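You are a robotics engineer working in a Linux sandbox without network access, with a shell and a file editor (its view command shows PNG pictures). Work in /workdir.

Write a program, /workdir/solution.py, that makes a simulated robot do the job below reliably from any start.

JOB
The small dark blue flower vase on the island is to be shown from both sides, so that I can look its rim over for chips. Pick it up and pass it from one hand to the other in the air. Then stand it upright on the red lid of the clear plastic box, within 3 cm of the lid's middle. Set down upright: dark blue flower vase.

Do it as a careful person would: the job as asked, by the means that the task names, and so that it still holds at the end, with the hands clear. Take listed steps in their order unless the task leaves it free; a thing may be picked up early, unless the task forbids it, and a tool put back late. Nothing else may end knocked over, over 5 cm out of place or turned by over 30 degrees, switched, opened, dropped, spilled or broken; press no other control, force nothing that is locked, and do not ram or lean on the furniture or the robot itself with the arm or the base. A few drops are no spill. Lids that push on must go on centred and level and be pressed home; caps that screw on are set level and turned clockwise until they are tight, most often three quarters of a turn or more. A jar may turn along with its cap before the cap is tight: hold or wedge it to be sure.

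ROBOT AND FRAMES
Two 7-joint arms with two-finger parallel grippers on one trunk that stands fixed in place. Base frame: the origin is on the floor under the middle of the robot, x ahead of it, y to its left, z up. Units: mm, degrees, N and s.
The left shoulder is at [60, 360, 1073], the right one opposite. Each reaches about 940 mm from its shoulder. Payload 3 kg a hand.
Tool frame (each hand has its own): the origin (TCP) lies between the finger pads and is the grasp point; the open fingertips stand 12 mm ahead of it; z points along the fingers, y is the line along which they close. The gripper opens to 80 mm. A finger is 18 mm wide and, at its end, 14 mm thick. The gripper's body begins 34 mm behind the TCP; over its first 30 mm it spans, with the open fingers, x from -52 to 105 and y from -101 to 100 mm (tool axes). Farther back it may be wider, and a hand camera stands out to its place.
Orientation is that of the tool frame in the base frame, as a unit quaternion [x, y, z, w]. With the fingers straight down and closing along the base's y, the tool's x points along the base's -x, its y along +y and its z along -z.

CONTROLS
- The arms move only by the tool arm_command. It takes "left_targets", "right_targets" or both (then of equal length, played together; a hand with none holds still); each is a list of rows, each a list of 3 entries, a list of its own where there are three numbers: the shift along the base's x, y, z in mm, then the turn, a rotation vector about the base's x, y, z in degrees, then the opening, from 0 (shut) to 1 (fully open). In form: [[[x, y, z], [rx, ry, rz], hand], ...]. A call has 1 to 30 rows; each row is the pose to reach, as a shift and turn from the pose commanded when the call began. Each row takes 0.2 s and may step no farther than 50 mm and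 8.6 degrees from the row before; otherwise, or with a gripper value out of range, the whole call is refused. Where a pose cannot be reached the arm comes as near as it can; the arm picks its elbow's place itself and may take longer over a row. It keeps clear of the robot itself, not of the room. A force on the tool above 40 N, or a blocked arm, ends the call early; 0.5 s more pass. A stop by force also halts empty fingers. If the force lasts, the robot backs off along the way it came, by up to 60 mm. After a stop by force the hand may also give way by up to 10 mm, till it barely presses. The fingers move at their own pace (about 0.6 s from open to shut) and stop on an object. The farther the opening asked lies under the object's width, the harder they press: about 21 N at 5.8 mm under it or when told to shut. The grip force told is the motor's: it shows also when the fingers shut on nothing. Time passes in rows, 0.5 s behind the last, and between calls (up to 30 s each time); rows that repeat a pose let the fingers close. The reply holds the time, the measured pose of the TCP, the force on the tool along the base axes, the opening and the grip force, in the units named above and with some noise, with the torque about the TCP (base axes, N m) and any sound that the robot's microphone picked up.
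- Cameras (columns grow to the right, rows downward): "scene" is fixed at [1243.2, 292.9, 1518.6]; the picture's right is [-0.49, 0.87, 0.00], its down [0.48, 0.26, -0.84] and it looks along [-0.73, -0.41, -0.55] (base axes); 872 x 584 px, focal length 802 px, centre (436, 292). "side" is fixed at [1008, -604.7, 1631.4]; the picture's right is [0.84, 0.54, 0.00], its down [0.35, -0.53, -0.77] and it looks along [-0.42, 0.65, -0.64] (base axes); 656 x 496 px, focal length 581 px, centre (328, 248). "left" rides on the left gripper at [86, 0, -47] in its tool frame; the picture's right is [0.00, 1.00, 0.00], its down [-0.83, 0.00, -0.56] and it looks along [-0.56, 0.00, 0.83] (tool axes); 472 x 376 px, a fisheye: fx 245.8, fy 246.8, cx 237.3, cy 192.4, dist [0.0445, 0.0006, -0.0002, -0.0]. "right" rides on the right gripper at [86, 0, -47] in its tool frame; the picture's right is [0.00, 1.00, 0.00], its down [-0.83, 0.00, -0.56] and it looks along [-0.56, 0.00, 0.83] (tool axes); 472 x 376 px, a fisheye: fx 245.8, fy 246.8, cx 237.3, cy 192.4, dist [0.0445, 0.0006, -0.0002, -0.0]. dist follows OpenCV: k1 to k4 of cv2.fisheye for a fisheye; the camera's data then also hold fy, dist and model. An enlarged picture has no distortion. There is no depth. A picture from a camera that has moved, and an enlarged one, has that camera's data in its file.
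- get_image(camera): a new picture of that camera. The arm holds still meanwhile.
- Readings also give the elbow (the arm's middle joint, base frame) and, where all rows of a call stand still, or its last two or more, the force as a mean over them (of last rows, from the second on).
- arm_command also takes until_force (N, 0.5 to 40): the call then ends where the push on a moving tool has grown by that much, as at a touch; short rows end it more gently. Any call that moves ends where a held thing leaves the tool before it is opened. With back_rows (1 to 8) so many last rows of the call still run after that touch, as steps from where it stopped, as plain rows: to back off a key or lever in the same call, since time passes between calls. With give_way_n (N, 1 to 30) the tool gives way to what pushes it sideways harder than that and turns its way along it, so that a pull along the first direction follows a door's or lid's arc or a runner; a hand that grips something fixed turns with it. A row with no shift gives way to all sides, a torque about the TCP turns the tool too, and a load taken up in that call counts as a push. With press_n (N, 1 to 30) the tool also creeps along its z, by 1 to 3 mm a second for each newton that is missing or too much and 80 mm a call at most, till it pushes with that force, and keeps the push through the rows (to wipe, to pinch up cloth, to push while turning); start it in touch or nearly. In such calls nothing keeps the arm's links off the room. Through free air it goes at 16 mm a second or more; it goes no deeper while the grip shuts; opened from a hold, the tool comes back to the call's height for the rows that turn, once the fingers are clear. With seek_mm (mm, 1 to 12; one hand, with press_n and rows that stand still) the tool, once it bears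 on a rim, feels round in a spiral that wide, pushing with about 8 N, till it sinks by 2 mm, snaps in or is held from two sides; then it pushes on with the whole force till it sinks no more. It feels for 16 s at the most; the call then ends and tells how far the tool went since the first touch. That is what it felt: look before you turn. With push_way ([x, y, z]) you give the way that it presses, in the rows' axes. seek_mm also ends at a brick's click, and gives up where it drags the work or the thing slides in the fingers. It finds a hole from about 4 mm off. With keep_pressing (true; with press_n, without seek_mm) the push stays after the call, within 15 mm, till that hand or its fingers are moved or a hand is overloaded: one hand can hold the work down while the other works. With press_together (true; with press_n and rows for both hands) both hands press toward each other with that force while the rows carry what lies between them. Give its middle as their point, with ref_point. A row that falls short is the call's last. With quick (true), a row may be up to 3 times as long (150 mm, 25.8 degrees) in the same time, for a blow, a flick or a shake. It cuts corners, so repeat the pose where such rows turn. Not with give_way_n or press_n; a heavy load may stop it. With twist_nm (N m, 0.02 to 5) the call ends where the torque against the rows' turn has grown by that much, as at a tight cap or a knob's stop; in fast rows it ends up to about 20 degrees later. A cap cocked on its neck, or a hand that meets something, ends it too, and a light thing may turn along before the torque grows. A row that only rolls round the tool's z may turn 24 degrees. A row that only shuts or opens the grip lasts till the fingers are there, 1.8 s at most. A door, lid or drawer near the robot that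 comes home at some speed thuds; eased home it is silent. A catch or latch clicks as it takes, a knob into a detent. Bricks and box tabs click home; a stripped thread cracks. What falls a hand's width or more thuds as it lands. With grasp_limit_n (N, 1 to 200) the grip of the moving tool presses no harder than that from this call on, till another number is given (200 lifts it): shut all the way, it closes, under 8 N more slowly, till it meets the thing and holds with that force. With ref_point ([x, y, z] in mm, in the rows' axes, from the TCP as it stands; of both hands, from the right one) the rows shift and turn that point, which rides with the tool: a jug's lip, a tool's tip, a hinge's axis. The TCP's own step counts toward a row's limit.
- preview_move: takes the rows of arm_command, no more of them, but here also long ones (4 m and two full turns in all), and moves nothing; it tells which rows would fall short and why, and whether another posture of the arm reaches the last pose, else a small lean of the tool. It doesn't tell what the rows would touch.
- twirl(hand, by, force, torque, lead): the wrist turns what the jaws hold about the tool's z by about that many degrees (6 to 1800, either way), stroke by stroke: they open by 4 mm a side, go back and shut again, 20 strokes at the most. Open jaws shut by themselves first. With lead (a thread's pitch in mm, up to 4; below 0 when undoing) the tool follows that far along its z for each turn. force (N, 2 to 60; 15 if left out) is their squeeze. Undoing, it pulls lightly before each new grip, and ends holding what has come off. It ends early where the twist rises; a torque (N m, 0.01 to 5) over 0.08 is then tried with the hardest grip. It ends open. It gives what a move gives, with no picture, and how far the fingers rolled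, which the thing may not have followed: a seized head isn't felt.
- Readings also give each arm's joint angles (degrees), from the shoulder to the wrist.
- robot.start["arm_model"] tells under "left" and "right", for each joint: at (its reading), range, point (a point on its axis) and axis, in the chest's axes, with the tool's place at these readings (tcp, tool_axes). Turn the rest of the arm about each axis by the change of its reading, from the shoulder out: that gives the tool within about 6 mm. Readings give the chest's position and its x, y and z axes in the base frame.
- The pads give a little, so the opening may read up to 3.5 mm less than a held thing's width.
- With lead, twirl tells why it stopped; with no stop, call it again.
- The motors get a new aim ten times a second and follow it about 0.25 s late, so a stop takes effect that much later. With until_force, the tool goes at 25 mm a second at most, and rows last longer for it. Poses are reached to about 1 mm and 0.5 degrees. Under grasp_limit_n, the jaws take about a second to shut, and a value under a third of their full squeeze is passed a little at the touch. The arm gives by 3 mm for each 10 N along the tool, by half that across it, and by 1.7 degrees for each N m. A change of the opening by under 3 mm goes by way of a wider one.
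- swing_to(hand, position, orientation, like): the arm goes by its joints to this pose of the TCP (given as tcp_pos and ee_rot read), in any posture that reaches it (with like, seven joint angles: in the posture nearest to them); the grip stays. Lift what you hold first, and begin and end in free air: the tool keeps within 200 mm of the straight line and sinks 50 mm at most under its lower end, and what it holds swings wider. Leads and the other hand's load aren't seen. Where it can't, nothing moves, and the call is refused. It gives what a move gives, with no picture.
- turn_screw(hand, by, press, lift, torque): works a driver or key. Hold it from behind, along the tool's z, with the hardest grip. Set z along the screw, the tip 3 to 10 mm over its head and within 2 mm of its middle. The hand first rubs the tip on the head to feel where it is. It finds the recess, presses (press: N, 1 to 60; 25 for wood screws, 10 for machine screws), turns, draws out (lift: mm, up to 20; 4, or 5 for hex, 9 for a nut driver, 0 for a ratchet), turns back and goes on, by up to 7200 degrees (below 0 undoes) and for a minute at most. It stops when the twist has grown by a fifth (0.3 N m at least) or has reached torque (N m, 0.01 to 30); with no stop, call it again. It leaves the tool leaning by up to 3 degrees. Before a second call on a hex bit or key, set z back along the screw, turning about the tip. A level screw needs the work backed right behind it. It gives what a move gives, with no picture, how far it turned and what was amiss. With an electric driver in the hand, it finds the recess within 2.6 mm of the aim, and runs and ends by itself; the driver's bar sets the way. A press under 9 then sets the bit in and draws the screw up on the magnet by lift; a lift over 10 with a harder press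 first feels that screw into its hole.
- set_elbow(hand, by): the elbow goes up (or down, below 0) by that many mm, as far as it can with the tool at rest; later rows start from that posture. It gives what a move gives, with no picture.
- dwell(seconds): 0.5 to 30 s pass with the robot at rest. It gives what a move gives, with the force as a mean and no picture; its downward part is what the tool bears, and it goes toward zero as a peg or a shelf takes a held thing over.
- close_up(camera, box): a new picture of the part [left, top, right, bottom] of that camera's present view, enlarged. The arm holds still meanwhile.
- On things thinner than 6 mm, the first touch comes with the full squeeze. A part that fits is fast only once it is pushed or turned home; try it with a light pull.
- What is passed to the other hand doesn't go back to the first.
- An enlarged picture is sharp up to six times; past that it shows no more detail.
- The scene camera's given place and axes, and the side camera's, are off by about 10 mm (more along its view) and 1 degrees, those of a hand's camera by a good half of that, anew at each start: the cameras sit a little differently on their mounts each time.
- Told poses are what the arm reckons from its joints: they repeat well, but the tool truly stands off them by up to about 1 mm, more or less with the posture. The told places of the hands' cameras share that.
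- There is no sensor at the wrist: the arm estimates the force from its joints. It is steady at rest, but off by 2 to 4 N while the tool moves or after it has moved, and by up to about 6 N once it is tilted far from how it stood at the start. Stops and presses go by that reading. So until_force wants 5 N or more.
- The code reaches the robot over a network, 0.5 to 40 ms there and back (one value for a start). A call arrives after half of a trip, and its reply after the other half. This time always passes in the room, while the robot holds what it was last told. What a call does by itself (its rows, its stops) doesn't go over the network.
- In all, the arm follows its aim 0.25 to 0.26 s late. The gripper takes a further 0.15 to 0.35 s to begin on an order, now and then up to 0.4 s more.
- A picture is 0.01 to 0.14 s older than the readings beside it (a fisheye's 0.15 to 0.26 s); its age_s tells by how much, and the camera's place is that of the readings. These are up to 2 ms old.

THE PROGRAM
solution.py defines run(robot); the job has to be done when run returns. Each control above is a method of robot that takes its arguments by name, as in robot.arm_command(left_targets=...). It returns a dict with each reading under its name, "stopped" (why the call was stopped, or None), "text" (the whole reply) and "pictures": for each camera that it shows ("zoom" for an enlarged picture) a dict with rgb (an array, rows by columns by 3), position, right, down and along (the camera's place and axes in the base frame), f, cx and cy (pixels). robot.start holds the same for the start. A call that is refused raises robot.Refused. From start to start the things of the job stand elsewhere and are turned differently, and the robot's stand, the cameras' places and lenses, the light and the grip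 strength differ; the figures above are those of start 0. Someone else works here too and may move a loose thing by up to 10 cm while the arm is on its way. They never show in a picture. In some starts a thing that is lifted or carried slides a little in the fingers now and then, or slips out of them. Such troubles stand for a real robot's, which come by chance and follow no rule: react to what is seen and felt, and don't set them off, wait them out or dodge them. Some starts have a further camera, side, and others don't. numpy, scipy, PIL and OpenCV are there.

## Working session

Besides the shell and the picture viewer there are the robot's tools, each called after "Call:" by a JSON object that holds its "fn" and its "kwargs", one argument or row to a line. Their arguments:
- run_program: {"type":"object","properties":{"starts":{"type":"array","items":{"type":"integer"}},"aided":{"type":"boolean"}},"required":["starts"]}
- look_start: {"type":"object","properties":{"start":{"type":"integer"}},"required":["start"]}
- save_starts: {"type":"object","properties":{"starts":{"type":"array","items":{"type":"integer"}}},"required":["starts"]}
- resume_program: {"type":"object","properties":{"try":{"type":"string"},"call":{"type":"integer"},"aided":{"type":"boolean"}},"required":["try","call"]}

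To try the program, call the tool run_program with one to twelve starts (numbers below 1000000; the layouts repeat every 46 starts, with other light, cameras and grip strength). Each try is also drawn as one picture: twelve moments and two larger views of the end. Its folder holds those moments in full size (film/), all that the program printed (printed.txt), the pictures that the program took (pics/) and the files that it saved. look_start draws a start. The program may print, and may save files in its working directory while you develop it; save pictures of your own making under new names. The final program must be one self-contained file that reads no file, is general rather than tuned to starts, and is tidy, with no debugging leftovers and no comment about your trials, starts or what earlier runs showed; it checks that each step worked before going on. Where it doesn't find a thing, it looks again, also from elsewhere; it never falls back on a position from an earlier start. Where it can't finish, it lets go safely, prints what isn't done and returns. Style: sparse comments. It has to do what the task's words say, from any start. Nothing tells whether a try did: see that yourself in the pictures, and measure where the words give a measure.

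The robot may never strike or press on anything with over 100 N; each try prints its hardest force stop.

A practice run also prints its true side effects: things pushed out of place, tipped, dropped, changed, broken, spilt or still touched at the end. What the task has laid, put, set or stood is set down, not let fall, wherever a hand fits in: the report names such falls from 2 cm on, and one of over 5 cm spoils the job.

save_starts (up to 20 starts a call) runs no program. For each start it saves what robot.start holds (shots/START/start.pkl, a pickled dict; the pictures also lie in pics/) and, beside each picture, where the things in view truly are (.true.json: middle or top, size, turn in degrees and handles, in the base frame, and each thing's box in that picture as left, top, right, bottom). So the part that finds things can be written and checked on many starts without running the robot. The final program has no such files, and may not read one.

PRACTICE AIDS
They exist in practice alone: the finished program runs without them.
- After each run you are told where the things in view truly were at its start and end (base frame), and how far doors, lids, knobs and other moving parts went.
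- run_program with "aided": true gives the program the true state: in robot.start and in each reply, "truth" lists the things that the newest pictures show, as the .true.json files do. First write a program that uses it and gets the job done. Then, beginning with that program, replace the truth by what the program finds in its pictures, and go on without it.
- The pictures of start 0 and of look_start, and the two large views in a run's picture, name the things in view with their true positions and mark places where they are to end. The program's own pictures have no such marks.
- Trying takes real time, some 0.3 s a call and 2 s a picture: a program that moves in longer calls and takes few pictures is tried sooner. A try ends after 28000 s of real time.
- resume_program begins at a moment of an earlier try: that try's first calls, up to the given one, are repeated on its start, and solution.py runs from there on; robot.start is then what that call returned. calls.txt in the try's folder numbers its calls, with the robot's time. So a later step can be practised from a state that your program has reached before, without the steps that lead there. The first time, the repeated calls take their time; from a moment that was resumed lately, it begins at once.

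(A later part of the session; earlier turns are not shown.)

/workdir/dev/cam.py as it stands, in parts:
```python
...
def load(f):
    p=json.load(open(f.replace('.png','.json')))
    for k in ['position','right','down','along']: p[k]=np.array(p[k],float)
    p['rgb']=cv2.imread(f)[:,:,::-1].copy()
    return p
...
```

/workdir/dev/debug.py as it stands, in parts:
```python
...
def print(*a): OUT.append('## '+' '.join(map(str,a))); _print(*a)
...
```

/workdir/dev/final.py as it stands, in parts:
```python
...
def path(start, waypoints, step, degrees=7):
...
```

```bash
cd /workdir; cut -c1-300 runs/054_start215/out.txt | sed -n '150,290p' | grep -v "^    search\|follow_lid"
```

```text
survey 2.9s (('[810.8, 369.8, 940.3] tilt 100 hd 100', 'T', ([814.0, 370.0, 938.0], 100, 153.0)), [768.9, -67.9, 983.2], ([770.0, -68.0, 973.0], 0, -90.0))
reaches 0.0s ('left', 1, True)
  t138.3 left 5 [516.4, 599.9, 1225.3] w 80.0 79.8 F [0.9, -0.7, -1.2] elb 1397.2 T ([814.0, 370.0, 938.0], 100, 153.0) 
reaches 0.0s ('right', 1, True)
  t140.2 right 5 [514.8, -106.7, 1225.4] w 80.0 79.8 F [-0.6, 2.5, -0.8] elb 1397.2 T ([814.0, 370.0, 938.0], 100, 153.0) 
reaches 0.0s ('left', 5, True)
reaches 0.0s ('left', 14, False)
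reaches 0.0s ('left', 13, True)
plan 0.0s ('left', '[810.8, 369.8, 940.3] tilt 100 hd 100', 'grasp', [0.99, 0.0, -0.14], [-4.0, 0.0, 68.0], None, 23)
reaches 0.0s ('left', 1, True)
  t143.8 left 15 [796.6, 448.5, 1131.8] w 80.0 79.8 F [-0.2, -1.4, 1.2] elb 1261.0 T ([814.0, 370.0, 938.0], 100, 153.0) 
track 0.6s ('[813.4, 373.7, 940.3] tilt 100 hd 100', 'T', ([814.0, 370.0, 938.0], 100, 153.0))
reaches 0.0s ('left', 1, True)
  t148.8 left 5 [800.8, 441.7, 1022.5] w 80.0 79.8 F [-0.2, -1.2, -0.5] elb 1261.1 T ([814.0, 370.0, 938.0], 100, 153.0) 
track 0.1s ('[814.3, 372.8, 940.3] tilt 100 hd 100', 'T', ([814.0, 370.0, 938.0], 100, 153.0))
reaches 0.0s ('left', 1, True)
  t150.8 left 2 [804.0, 433.8, 1003.8] w 80.0 79.8 F [-0.1, -1.3, 0.5] elb 1257.0 T ([814.0, 370.0, 938.0], 100, 153.0) 
track 0.1s ('[814.5, 371.7, 940.3] tilt 100 hd 100', 'T', ([814.0, 370.0, 938.0], 100, 153.0))
reaches 0.0s ('left', 1, True)
  t153.1 left 3 [805.4, 422.0, 972.7] w 80.0 79.8 F [-0.1, -0.7, 0.6] elb 1252.0 T ([814.0, 370.0, 938.0], 100, 153.0) 
track 0.1s ('[814.9, 368.6, 940.3] tilt 100 hd 100', 'T', ([814.0, 370.0, 938.0], 100, 153.0))
  t156.3 left 4 [807.1, 408.4, 937.4] w 80.0 79.8 F [0.6, -1.5, 0.9] elb 1242.0 T ([814.0, 370.0, 938.0], 100, 153.0) 
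  t158.2 left 3 [807.1, 408.5, 937.5] w 27.1 79.8 F [0.8, -1.8, 0.9] elb 1242.0 T ([814.0, 370.0, 938.0], 100, 153.0) 
  t159.7 left 5 [823.1, 411.8, 969.0] w 27.1 79.8 F [0.0, -0.6, -0.8] elb 1257.1 T ([825.0, 373.0, 966.0], 93, 172.0) 
  t161.0 left 4 [838.6, 407.5, 987.8] w 27.1 79.8 F [0.3, -1.4, -1.6] elb 1283.1 T ([832.0, 372.0, 974.0], 78, -179.0) 
  t162.3 left 4 [846.9, 395.1, 1011.9] w 27.1 79.8 F [-0.8, -1.7, -1.6] elb 1295.2 T ([837.0, 367.0, 988.0], 58, 178.0) 
  t163.8 left 4 [844.8, 377.9, 1032.4] w 27.1 79.8 F [-0.9, -0.8, -0.5] elb 1291.1 T ([837.0, 359.0, 999.0], 38, 170.0) 
  t165.3 left 5 [833.5, 357.9, 1040.3] w 27.1 79.8 F [-0.9, -1.6, -1.5] elb 1262.9 T ([832.0, 350.0, 1002.0], 16, 157.0) 
  t166.6 left 3 [822.0, 347.2, 1038.4] w 27.1 79.8 F [-1.7, -3.0, -1.1] elb 1189.0 T ([828.0, 347.0, 999.0], 0, 146.0) 
sense_held 0.3s ('[818.6, 346.4, 1003.6] tilt 8 hd -22', 'h 92.0', 'T', ([828.0, 346.0, 999.0], 0, 146.0))
reaches 0.0s ('left', 3, False)
  t169.1 left 5 [822.0, 346.5, 1029.9] w 27.1 79.8 F [-2.7, -2.9, -0.5] elb 1185.1 T ([828.0, 346.0, 991.0], 0, 146.0) 
  t171.2 left 3 [822.2, 346.5, 1028.7] w 27.1 79.8 F [-2.7, -3.0, -0.5] elb 1184.1 T ([828.0, 346.0, 990.0], 0, 146.0) 
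  t172.4 left 3 [822.4, 346.9, 1027.0] w 27.1 79.8 F [-2.7, -2.9, -1.4] elb 1182.9 T ([828.0, 347.0, 988.0], 0, 146.0) 
  t173.5 left 3 [822.3, 347.1, 1025.9] w 27.1 79.8 F [-1.8, -2.9, -1.1] elb 1180.0 T ([828.0, 347.0, 987.0], 0, 145.0) 
  t174.6 left 3 [822.4, 346.9, 1024.5] w 27.1 79.8 F [-1.9, -2.6, -1.2] elb 1179.0 T ([828.0, 347.0, 985.0], 0, 145.0) 
  t175.7 left 3 [822.7, 347.0, 1022.6] w 27.1 79.8 F [-2.5, -2.5, -1.0] elb 1178.0 T ([829.0, 347.0, 983.0], 0, 145.0) 
  t177.6 left 3 [822.6, 347.1, 1021.4] w 27.1 79.8 F [-2.6, -2.2, -0.5] elb 1176.7 T ([829.0, 347.0, 982.0], 0, 145.0) 
  t178.7 left 3 [822.9, 347.0, 1019.3] w 27.1 79.8 F [-2.8, -2.1, -1.2] elb 1174.9 T ([829.0, 347.0, 980.0], 0, 145.0) 
  t179.8 left 3 [822.9, 347.1, 1018.2] w 27.1 79.8 F [-2.3, -2.3, -1.9] elb 1174.9 T ([829.0, 347.0, 979.0], 0, 145.0) 
  t180.9 left 3 [822.7, 346.9, 1016.7] w 27.1 79.8 F [-2.2, -2.8, -1.2] elb 1174.0 T ([829.0, 347.0, 978.0], 0, 145.0) 
  t182.1 left 3 [822.9, 347.3, 1015.1] w 27.1 79.8 F [-2.1, -2.3, -0.9] elb 1173.0 T ([829.0, 347.0, 976.0], 0, 145.0) 
  t183.2 left 3 [823.2, 347.2, 1013.8] w 27.1 79.8 F [-2.5, -2.1, -0.5] elb 1171.8 T ([829.0, 347.0, 975.0], 0, 145.0) 
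  t184.4 left 3 [823.2, 347.3, 1012.5] w 27.1 79.8 F [-2.6, -2.4, 0.0] elb 1171.0 T ([829.0, 347.0, 973.0], 0, 145.0) 
  t185.7 left 3 [823.3, 347.1, 1011.0] w 27.1 79.8 F [-2.9, -2.5, -0.8] elb 1170.0 T ([829.0, 347.0, 972.0], 0, 145.0) 
  t186.8 left 3 [823.4, 347.2, 1010.9] w 27.1 79.8 F [-3.2, -1.4, 3.6] elb 1169.0 T ([829.0, 347.0, 972.0], 0, 145.0) 
set_down 0.0s ('[818.6, 346.4, 1003.6] tilt 8 hd -22', 'T', ([829.0, 347.0, 972.0], 0, 145.0))
  t188.8 left 3 [823.4, 347.2, 1010.9] w 30.0 79.8 F [-2.8, -2.2, 1.0] elb 1168.9 T ([829.0, 347.0, 972.0], 0, 145.0) 
  t189.9 left 3 [823.4, 347.2, 1010.9] w 34.0 79.8 F [-2.8, -2.1, 0.9] elb 1168.9 T ([829.0, 347.0, 972.0], 0, 145.0) 
  t191.0 left 3 [823.4, 347.2, 1010.9] w 37.2 79.8 F [-2.9, -2.0, 0.9] elb 1168.9 T ([829.0, 347.0, 972.0], 0, 145.0) 
  t192.5 left 3 [823.4, 347.2, 1010.9] w 42.0 79.8 F [-3.0, -2.0, 0.9] elb 1168.9 T ([829.0, 347.0, 972.0], 0, 145.0) 
  t194.2 left 3 [823.4, 347.2, 1010.9] w 80.0 79.8 F [-2.9, -2.1, 0.8] elb 1168.9 T ([829.0, 347.0, 972.0], 0, 145.0) 
  t195.1 left 9 [817.6, 350.7, 1012.5] w 80.0 79.8 F [-1.9, -3.0, 0.9] elb 1172.7 T ([829.0, 347.0, 972.0], 0, 145.0) 
reaches 0.0s ('left', 1, False)
reaches 0.0s ('left', 2, False)
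  t197.0 left 27 [783.2, 323.0, 1059.8] w 80.0 79.8 F [-1.0, -2.2, 1.0] elb 1026.0 T ([829.0, 347.0, 972.0], 0, 145.0) 
## Going on from here, as the left hand fell short.
reaches 0.0s ('right', 1, False)
reaches 0.0s ('right', 2, False)
  t199.1 right 6 [647.7, 41.3, 1223.9] w 80.0 79.8 F [-1.1, 0.2, -1.6] elb 1239.1 T ([829.0, 347.0, 972.0], 0, 145.0) 
find_lid 0.7s 0.75
find_vase 1.7s ('[828.2, 345.3, 972.9] tilt 0 hd 0', 0.85)
survey 2.8s (('[828.2, 345.3, 972.9] tilt 0 hd 0', 'T', ([829.0, 347.0, 972.0], 0, 145.0)), [768.6, -69.2, 983.6], ([770.0, -68.0, 973.0], 0, -90.0))
reaches 0.0s ('left', 5, False)
reaches 0.0s ('left', 6, False)
reaches 0.0s ('left', 5, False)
reaches 0.0s ('left', 6, False)
reaches 0.0s ('left', 5, True)
reaches 0.0s ('right', 3, True)
reaches 0.0s ('left', 12, False)
reaches 0.0s ('right', 3, True)
reaches 0.0s ('left', 11, False)
reaches 0.0s ('right', 3, True)
reaches 0.0s ('left', 13, False)
reaches 0.0s ('right', 3, True)
reaches 0.0s ('left', 10, False)
reaches 0.0s ('right', 3, False)
reaches 0.0s ('right', 4, False)
reaches 0.0s ('right', 3, False)
reaches 0.0s ('right', 4, False)
reaches 0.0s ('right', 3, True)
reaches 0.0s ('left', 11, False)
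reaches 0.0s ('right', 3, True)
reaches 0.0s ('left', 14, False)
reaches 0.0s ('right', 3, False)
reaches 0.0s ('right', 4, False)
reaches 0.0s ('right', 3, False)
reaches 0.0s ('right', 4, False)
reaches 0.0s ('right', 3, True)
reaches 0.0s ('left', 14, False)
reaches 0.0s ('right', 3, True)
reaches 0.0s ('left', 11, False)
reaches 0.0s ('left', 5, False)
reaches 0.0s ('left', 6, False)
reaches 0.0s ('left', 5, True)
reaches 0.0s ('right', 3, True)
reaches 0.0s ('left', 12, False)
reaches 0.0s ('right', 3, True)
reaches 0.0s ('left', 11, False)
reaches 0.0s ('right', 3, True)
reaches 0.0s ('left', 13, False)
reaches 0.0s ('right', 3, True)
reaches 0.0s ('left', 11, False)
reaches 0.0s ('right', 3, False)
reaches 0.0s ('right', 4, False)
reaches 0.0s ('right', 3, False)
reaches 0.0s ('right', 4, False)
reaches 0.0s ('right', 3, True)
reaches 0.0s ('left', 11, False)
reaches 0.0s ('right', 3, True)
reaches 0.0s ('left', 14, False)
reaches 0.0s ('right', 3, False)
reaches 0.0s ('right', 4, False)
reaches 0.0s ('right', 3, False)
reaches 0.0s ('right', 4, False)
reaches 0.0s ('right', 3, True)
reaches 0.0s ('left', 14, False)
reaches 0.0s ('right', 3, True)
reaches 0.0s ('left', 11, False)
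reaches 0.0s ('left', 5, False)
reaches 0.0s ('left', 6, False)
reaches 0.0s ('right', 3, True)
reaches 0.0s ('right', 3, True)
reaches 0.0s ('right', 3, True)
reaches 0.0s ('right', 3, True)
reaches 0.0s ('right', 3, False)
reaches 0.0s ('right', 4, False)
reaches 0.0s ('right', 3, False)
reaches 0.0s ('right', 4, False)
reaches 0.0s ('right', 3, True)
```

View /workdir/runs/054_start215/film.png

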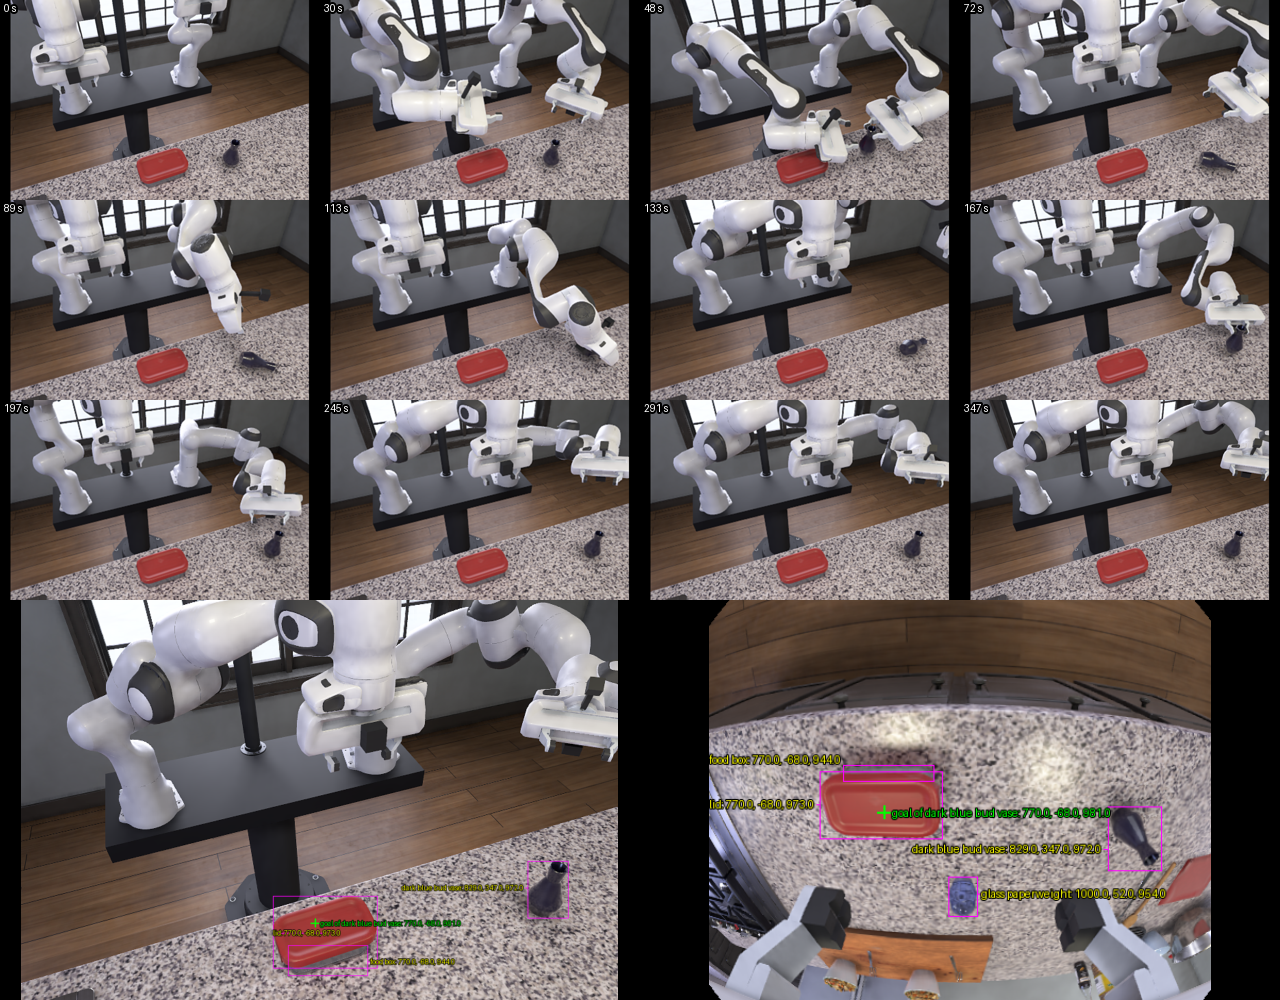

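```bash
cd /workdir; cut -c1-300 runs/054_start215/out.txt | sed -n '290,900p' | grep -v "^    search\|follow_lid\|^reaches" | head -60; python3 - <<'E'
import pickle
L=pickle.load(open('runs/054_start215/log.pkl','rb'))['log']
last=None
for name,c,pic,st in L:
    if c=='left': print(name,st['t'],st['left_joint angles'],st['left_tcp_pos'],st['left_elbow'])
s=pickle.load(open('shots/0/start.pkl','rb')) if __import__('os').path.exists('shots/0/start.pkl') else None
if s: print(s['arm_model']['left']['range'])
E
```

```text
plan 0.4s ('left', '[828.2, 345.3, 972.9] tilt 0 hd -33', 'grasp', [0.99, 0.0, -0.14], [0.0, 0.0, 67.0], None, 14)
  t206.8 left 4 [720.2, 416.0, 1159.9] w 80.0 79.8 F [-1.3, -2.6, 0.2] elb 1110.0 T ([829.0, 347.0, 972.0], 0, 145.0) 
track 0.2s ('[828.4, 344.3, 972.9] tilt 0 hd -33', 'T', ([829.0, 347.0, 972.0], 0, 145.0))
  t209.3 left 4 [753.7, 393.0, 1093.8] w 80.0 79.8 F [-2.4, -2.1, 0.1] elb 1099.0 T ([829.0, 347.0, 972.0], 0, 145.0) 
track 0.1s ('[828.7, 344.4, 972.9] tilt 0 hd -33', 'T', ([829.0, 347.0, 972.0], 0, 145.0))
  t212.1 left 4 [771.2, 382.4, 1031.3] w 80.0 79.8 F [-1.8, -1.0, 1.9] elb 1086.9 T ([829.0, 347.0, 972.0], 0, 145.0) 
track 0.1s ('[828.7, 344.7, 972.9] tilt 0 hd -33', 'T', ([829.0, 347.0, 972.0], 0, 145.0))
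  t214.3 left 3 [796.8, 365.1, 1017.8] w 80.0 79.8 F [-2.2, -2.8, 1.3] elb 1099.2 T ([829.0, 347.0, 972.0], 0, 145.0) 
track 0.1s ('[828.3, 344.6, 972.9] tilt 0 hd -33', 'T', ([829.0, 347.0, 972.0], 0, 145.0))
  t216.8 left 4 [808.4, 358.7, 1016.0] w 80.0 79.8 F [-1.1, -2.2, 0.7] elb 1102.9 T ([829.0, 347.0, 972.0], 0, 145.0) stopped in row 3 (left hand): the arm was blocked; the commanded pose is now the
## Looking again, as the left hand was stopped: stopped in row 3 (left hand): the arm was blocked; the commanded pose is now the measured one.
  t219.1 left 9 [749.8, 396.5, 1175.4] w 80.0 79.8 F [-2.1, -2.8, 0.5] elb 1134.2 T ([829.0, 347.0, 972.0], 0, 145.0) 
  t220.4 left 24 [731.9, 371.2, 1186.2] w 80.0 79.8 F [-1.6, -2.0, 0.9] elb 1045.1 T ([829.0, 347.0, 972.0], 0, 145.0) 
## Going on from here, as the left hand fell short.
  t221.2 right 1 [647.5, 40.9, 1223.8] w 80.0 79.8 F [-0.2, 2.3, -0.2] elb 1236.1 T ([829.0, 347.0, 972.0], 0, 145.0) 
find_lid 0.8s 0.8
find_vase 1.7s ('[827.8, 345.4, 972.9] tilt 0 hd 0', 0.85)
survey 2.8s (('[827.8, 345.4, 972.9] tilt 0 hd 0', 'T', ([829.0, 347.0, 972.0], 0, 145.0)), [768.0, -68.9, 983.4], ([770.0, -68.0, 973.0], 0, -90.0))
plan 0.3s ('left', '[827.8, 345.4, 972.9] tilt 0 hd -33', 'grasp', [0.99, 0.0, -0.14], [0.0, 0.0, 67.0], None, 14)
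  t227.3 left 3 [719.1, 415.7, 1159.3] w 80.0 79.8 F [-2.0, -2.4, 0.5] elb 1112.0 T ([829.0, 347.0, 972.0], 0, 145.0) 
track 0.1s ('[829.1, 344.3, 972.9] tilt 0 hd -33', 'T', ([829.0, 347.0, 972.0], 0, 145.0))
  t229.8 left 4 [754.8, 392.5, 1094.3] w 80.0 79.8 F [-1.9, -2.2, 0.1] elb 1100.0 T ([829.0, 347.0, 972.0], 0, 145.0) 
track 0.1s ('[829.2, 344.2, 972.9] tilt 0 hd -33', 'T', ([829.0, 347.0, 972.0], 0, 145.0))
  t232.3 left 4 [771.2, 382.3, 1031.9] w 80.0 79.8 F [-1.8, -2.2, 1.3] elb 1090.1 T ([829.0, 347.0, 972.0], 0, 145.0) 
track 0.1s ('[828.6, 344.6, 972.9] tilt 0 hd -33', 'T', ([829.0, 347.0, 972.0], 0, 145.0))
  t234.6 left 3 [796.9, 364.7, 1018.4] w 80.0 79.8 F [-2.4, -1.9, 0.4] elb 1089.1 T ([829.0, 347.0, 972.0], 0, 145.0) 
track 0.1s ('[828.5, 344.6, 972.9] tilt 0 hd -33', 'T', ([829.0, 347.0, 972.0], 0, 145.0))
  t237.0 left 4 [806.5, 358.3, 1016.3] w 80.0 79.8 F [-2.1, -1.4, 1.0] elb 1104.0 T ([829.0, 347.0, 972.0], 0, 145.0) stopped in row 2 (left hand): the arm was blocked; the commanded pose is now the
## Looking again, as the left hand was stopped: stopped in row 2 (left hand): the arm was blocked; the commanded pose is now the measured one.
  t239.3 left 9 [747.7, 396.6, 1174.6] w 80.0 79.8 F [-1.7, -2.6, 0.6] elb 1127.8 T ([829.0, 347.0, 972.0], 0, 145.0) 
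  t240.7 left 24 [730.2, 370.9, 1186.7] w 80.0 79.8 F [-2.2, -2.8, 0.8] elb 1045.9 T ([829.0, 347.0, 972.0], 0, 145.0) 
## Going on from here, as the left hand fell short.
  t241.4 right 1 [647.6, 40.7, 1223.6] w 80.0 79.8 F [-0.5, 0.9, -0.2] elb 1231.1 T ([829.0, 347.0, 972.0], 0, 145.0) 
find_lid 0.9s 0.8
find_vase 1.8s ('[827.7, 345.1, 972.9] tilt 0 hd 0', 0.83)
survey 3.0s (('[827.7, 345.1, 972.9] tilt 0 hd 0', 'T', ([829.0, 347.0, 972.0], 0, 145.0)), [768.2, -68.9, 983.5], ([770.0, -68.0, 973.0], 0, -90.0))
plan 0.3s ('left', '[827.7, 345.1, 972.9] tilt 0 hd -33', 'grasp', [0.99, 0.0, -0.14], [0.0, 0.0, 67.0], None, 14)
  t247.8 left 3 [720.0, 415.5, 1158.8] w 80.0 79.8 F [-2.1, -2.3, 0.9] elb 1114.2 T ([829.0, 347.0, 972.0], 0, 145.0) 
track 0.1s ('[828.9, 344.0, 972.9] tilt 0 hd -33', 'T', ([829.0, 347.0, 972.0], 0, 145.0))
  t250.6 left 4 [754.2, 392.6, 1094.4] w 80.0 79.8 F [-2.7, -2.1, 0.4] elb 1106.0 T ([829.0, 347.0, 972.0], 0, 145.0) 
track 0.1s ('[828.8, 344.3, 972.9] tilt 0 hd -33', 'T', ([829.0, 347.0, 972.0], 0, 145.0))
  t253.2 left 4 [771.3, 381.9, 1032.0] w 80.0 79.8 F [-1.4, -2.1, 0.8] elb 1091.1 T ([829.0, 347.0, 972.0], 0, 145.0) 
track 0.1s ('[828.5, 344.8, 972.9] tilt 0 hd -33', 'T', ([829.0, 347.0, 972.0], 0, 145.0))
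  t255.5 left 3 [796.9, 365.2, 1017.2] w 80.0 79.8 F [-1.6, -2.3, 1.8] elb 1098.1 T ([829.0, 347.0, 972.0], 0, 145.0) 
track 0.1s ('[828.3, 344.6, 972.9] tilt 0 hd -33', 'T', ([829.0, 347.0, 972.0], 0, 145.0))
  t258.0 left 4 [807.6, 358.3, 1017.2] w 80.0 79.8 F [-2.2, -2.0, 2.2] elb 1101.9 T ([829.0, 347.0, 972.0], 0, 145.0) stopped in row 3 (left hand): the arm was blocked; the commanded pose is now the
## Looking again, as the left hand was stopped: stopped in row 3 (left hand): the arm was blocked; the commanded pose is now the measured one.
  t260.5 left 9 [749.7, 396.1, 1174.1] w 80.0 79.8 F [-2.1, -2.2, 1.4] elb 1136.9 T ([829.0, 347.0, 972.0], 0, 145.0) 
  t261.9 left 24 [730.9, 371.0, 1186.1] w 80.0 79.8 F [-0.6, -1.9, 0.4] elb 1043.7 T ([829.0, 347.0, 972.0], 0, 145.0) 
## Going on from here, as the left hand fell short.
  t262.6 right 1 [648.1, 41.1, 1223.1] w 80.0 79.8 F [-1.2, 1.5, 1.4] elb 1235.0 T ([829.0, 347.0, 972.0], 0, 145.0) 
find_lid 1.2s 0.8
find_vase 2.4s ('[828.0, 345.6, 972.9] tilt 0 hd -2', 0.84)
survey 4.0s (('[828.0, 345.6, 972.9] tilt 0 hd -2', 'T', ([829.0, 347.0, 972.0], 0, 145.0)), [767.8, -68.9, 983.4], ([770.0, -68.0, 973.0], 0, -90.0))
plan 0.4s ('left', '[828.0, 345.6, 972.9] tilt 0 hd -33', 'grasp', [0.99, 0.0, -0.14], [0.0, 0.0, 67.0], None, 14)
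  t270.1 left 3 [720.5, 415.6, 1159.7] w 80.0 79.8 F [-1.6, -3.2, 1.0] elb 1115.0 T ([829.0, 347.0, 972.0], 0, 145.0) 
track 0.1s ('[828.9, 344.2, 972.9] tilt 0 hd -33', 'T', ([829.0, 347.0, 972.0], 0, 145.0))
  t272.6 left 4 [753.9, 392.7, 1094.5] w 80.0 79.8 F [-1.7, -1.1, 2.1] elb 1105.0 T ([829.0, 347.0, 972.0], 0, 145.0) 
track 0.1s ('[828.8, 344.4, 972.9] tilt 0 hd -33', 'T', ([829.0, 347.0, 972.0], 0, 145.0))
  t275.1 left 4 [770.8, 382.0, 1031.6] w 80.0 79.8 F [-2.0, -3.1, 0.4] elb 1107.0 T ([829.0, 347.0, 972.0], 0, 145.0) 
calibrate 1.1 [12.5, -24.0, 7.3, 108.1, 2.9, 95.7, 19.4] [439.6, 203.8, 1307.6] [5.1, 360.8, 1395.1]
calibrate 3.1 [9.9, -27.6, 1.1, 111.5, 0.5, 96.2, 10.9] [439.5, 283.8, 1307.3] [-13.0, 371.0, 1390.9]
track 25.7 [4.2, 8.3, -9.6, 115.0, 102.4, 60.2, 56.0] [728.4, 285.9, 1156.2] [186.9, 364.0, 1374.1]
track 27.0 [4.2, 8.3, -9.6, 115.0, 102.4, 60.2, 56.0] [728.4, 285.9, 1156.2] [186.9, 364.0, 1374.1]
track 29.5 [5.6, 17.5, -7.3, 110.9, 108.0, 58.9, 50.1] [756.8, 251.4, 1091.3] [233.0, 353.9, 1350.0]
track 32.0 [5.6, 24.8, -5.9, 108.8, 112.4, 59.7, 44.0] [768.3, 235.5, 1029.1] [266.8, 347.8, 1325.1]
track 34.3 [6.9, 29.3, -4.7, 103.9, 114.2, 57.6, 43.6] [787.5, 210.2, 1014.1] [284.8, 339.8, 1308.9]
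sense_held 40.7 [6.8, 36.3, -6.4, 90.8, 98.4, 71.5, 53.7] [798.4, 175.0, 1033.6] [312.1, 339.0, 1279.2]
sense_held 46.3 [3.6, 43.3, -6.2, 74.0, 85.1, 88.9, 63.6] [792.9, 167.0, 1072.5] [336.0, 352.0, 1246.9]
sense_held 48.3 [3.5, 42.9, -6.2, 73.8, 85.0, 88.9, 64.1] [793.0, 166.9, 1078.4] [334.9, 351.8, 1248.9]
survey 77.5 [10.8, 4.8, -15.2, 89.9, 1.6, 85.4, -4.4] [644.0, 394.8, 1225.9] [168.1, 360.9, 1381.0]
track 90.2 [23.4, 36.1, -4.8, 62.2, -26.9, 75.7, -98.6] [799.3, 181.3, 1134.3] [293.9, 266.1, 1280.0]
track 91.8 [23.4, 36.1, -4.8, 62.2, -26.9, 75.7, -98.6] [799.3, 181.3, 1134.3] [293.9, 266.1, 1280.0]
track 94.7 [21.3, 40.2, -5.1, 70.2, -28.4, 64.1, -94.6] [816.2, 199.8, 1030.0] [311.1, 270.0, 1261.9]
track 96.8 [20.8, 41.4, -5.2, 70.6, -28.6, 62.3, -94.2] [820.3, 205.4, 1012.9] [315.9, 270.9, 1256.0]
track 99.2 [19.5, 44.0, -5.5, 70.4, -28.8, 59.6, -94.2] [829.5, 218.4, 984.7] [324.9, 274.1, 1243.0]
survey 133.1 [-3.8, 19.8, -20.2, 70.4, 6.5, 91.0, -22.7] [674.6, 574.3, 1224.9] [238.0, 400.0, 1344.0]
track 144.8 [-7.7, 40.2, -7.5, 52.1, 22.8, 89.2, -94.3] [796.6, 448.4, 1130.8] [322.9, 406.1, 1260.9]
track 146.4 [-7.7, 40.2, -7.5, 52.1, 22.8, 89.2, -94.3] [796.6, 448.4, 1130.7] [322.9, 406.1, 1260.9]
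track 149.8 [-4.8, 40.4, -8.9, 67.4, 24.7, 74.8, -99.5] [800.8, 441.8, 1022.7] [325.0, 395.1, 1261.1]
track 151.8 [-4.2, 41.1, -8.6, 69.0, 25.0, 72.1, -98.8] [803.9, 433.7, 1004.3] [327.8, 392.0, 1257.0]
track 154.1 [-3.2, 42.2, -8.1, 71.7, 25.0, 67.9, -99.0] [805.5, 422.5, 972.8] [331.9, 387.1, 1252.0]
sense_held 167.7 [-49.9, 60.6, 57.7, 106.9, -29.4, -32.6, -208.8] [822.0, 346.6, 1038.0] [305.0, 542.0, 1190.0]
survey 200.1 [-69.2, 98.7, 90.2, 106.6, -88.7, 18.6, -208.7] [783.3, 322.9, 1059.8] [248.2, 623.0, 1026.0]
track 207.8 [-85.6, 83.5, 90.8, 118.4, -78.6, 5.9, -185.3] [720.2, 415.9, 1159.9] [166.0, 667.1, 1110.0]
track 210.4 [-77.4, 83.1, 81.8, 111.5, -84.9, -1.9, -181.5] [753.8, 393.1, 1094.0] [209.0, 650.0, 1099.0]
track 213.1 [-70.9, 83.2, 73.3, 105.1, -89.6, -10.1, -178.1] [771.1, 382.5, 1031.8] [237.9, 633.0, 1086.9]
track 215.3 [-63.3, 79.8, 68.2, 98.4, -87.8, -14.7, -175.3] [796.8, 365.2, 1017.7] [271.2, 607.9, 1099.2]
survey 222.2 [-77.6, 98.7, 104.4, 114.0, -75.5, 31.3, -208.4] [731.9, 371.4, 1186.3] [205.9, 651.2, 1045.9]
track 228.3 [-85.6, 83.2, 90.4, 118.5, -79.0, 4.9, -184.8] [719.4, 415.3, 1159.7] [166.0, 666.2, 1110.9]
track 230.8 [-77.1, 83.0, 81.7, 111.3, -84.5, -2.1, -181.7] [755.0, 393.0, 1094.3] [210.1, 649.1, 1100.0]
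track 233.3 [-70.4, 82.6, 73.0, 103.5, -95.5, -10.2, -171.7] [771.1, 382.3, 1031.5] [240.0, 632.0, 1090.0]
track 235.6 [-63.7, 82.0, 70.0, 96.6, -95.6, -12.9, -168.9] [797.0, 364.9, 1018.4] [270.1, 610.0, 1089.1]
survey 242.4 [-77.8, 98.6, 104.4, 114.3, -74.3, 31.3, -209.0] [730.3, 371.3, 1186.7] [204.8, 652.2, 1046.0]
track 248.8 [-85.5, 82.6, 90.1, 118.4, -78.9, 4.3, -184.6] [719.9, 415.3, 1159.0] [167.0, 666.1, 1114.2]
track 251.7 [-77.0, 81.7, 81.0, 111.2, -85.1, -3.1, -180.3] [754.2, 392.7, 1094.3] [210.0, 648.0, 1106.0]
track 254.2 [-70.3, 82.2, 72.7, 103.4, -95.2, -10.6, -171.3] [771.0, 382.1, 1032.1] [240.9, 631.0, 1092.1]
track 256.6 [-62.8, 80.1, 68.2, 96.0, -95.2, -14.8, -167.4] [796.9, 365.4, 1017.2] [273.2, 607.1, 1096.9]
survey 263.6 [-77.6, 98.9, 104.3, 114.2, -75.1, 30.9, -208.8] [731.0, 371.1, 1186.0] [206.0, 651.0, 1043.7]
track 271.1 [-85.5, 82.7, 90.3, 118.3, -78.5, 5.0, -184.8] [720.6, 415.6, 1159.7] [167.2, 666.1, 1114.1]
track 273.6 [-77.0, 81.7, 80.9, 111.2, -85.2, -3.3, -180.1] [754.0, 393.0, 1094.3] [210.0, 648.1, 1106.0]
track 276.1 [-69.3, 78.7, 70.2, 104.0, -90.0, -13.7, -173.5] [771.0, 382.1, 1031.5] [243.9, 627.0, 1107.0]
track 278.6 [-61.7, 77.7, 66.0, 96.3, -91.4, -17.2, -169.3] [797.0, 364.4, 1017.8] [276.0, 602.9, 1106.9]
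survey 285.3 [-77.4, 98.7, 103.8, 113.8, -74.7, 29.9, -208.9] [734.5, 372.2, 1184.2] [206.9, 650.0, 1044.0]
track 291.6 [-85.6, 81.9, 89.9, 118.4, -78.6, 4.1, -184.7] [719.8, 416.0, 1159.8] [166.0, 665.8, 1117.0]
track 294.1 [-77.0, 81.2, 80.8, 111.3, -84.4, -3.5, -180.5] [754.4, 393.0, 1094.6] [210.1, 647.9, 1108.0]
track 296.6 [-71.0, 83.4, 73.7, 104.7, -92.2, -9.2, -175.8] [770.6, 381.6, 1031.7] [238.0, 634.1, 1086.0]
track 299.2 [-61.6, 77.5, 65.8, 96.0, -91.7, -17.6, -168.3] [797.3, 364.9, 1018.2] [277.1, 601.9, 1108.2]
survey 305.9 [-78.4, 98.7, 103.7, 114.8, -74.5, 29.8, -208.8] [728.6, 373.9, 1185.0] [202.1, 653.0, 1045.1]
track 312.3 [-85.4, 85.9, 91.9, 117.9, -81.7, 7.9, -183.6] [720.5, 415.8, 1160.2] [167.0, 667.0, 1097.9]
track 314.8 [-77.4, 85.3, 82.8, 111.0, -87.6, -0.5, -180.7] [754.6, 393.3, 1094.0] [208.8, 649.9, 1087.8]
track 317.6 [-71.2, 84.9, 74.7, 103.6, -98.1, -7.8, -170.7] [770.8, 381.9, 1032.0] [237.1, 634.0, 1079.1]
track 319.9 [-61.2, 76.8, 65.1, 95.0, -94.7, -18.0, -164.5] [796.8, 365.3, 1017.5] [277.9, 599.9, 1111.0]
survey 326.6 [-64.9, 59.0, 79.2, 79.5, -163.6, -32.5, -87.5] [733.0, 378.3, 1182.7] [251.9, 577.8, 1223.0]
track 334.0 [-69.4, 66.6, 81.3, 79.9, -163.9, -33.0, -85.1] [729.6, 429.4, 1159.3] [240.1, 607.0, 1186.9]
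track 336.5 [-61.7, 70.8, 72.5, 76.3, -153.1, -31.7, -99.3] [763.0, 404.1, 1094.7] [275.0, 593.1, 1154.1]
survey 342.7 [-71.2, 67.3, 81.9, 82.0, -163.8, -32.7, -87.2] [721.7, 432.7, 1155.2] [232.9, 613.9, 1184.1]
[[-164.0, 164.0], [-99.0, 99.0], [-164.0, 164.0], [6.0, 174.0], [-164.0, 164.0], [-33.0, 179.0], [-209.0, 119.0]]
```

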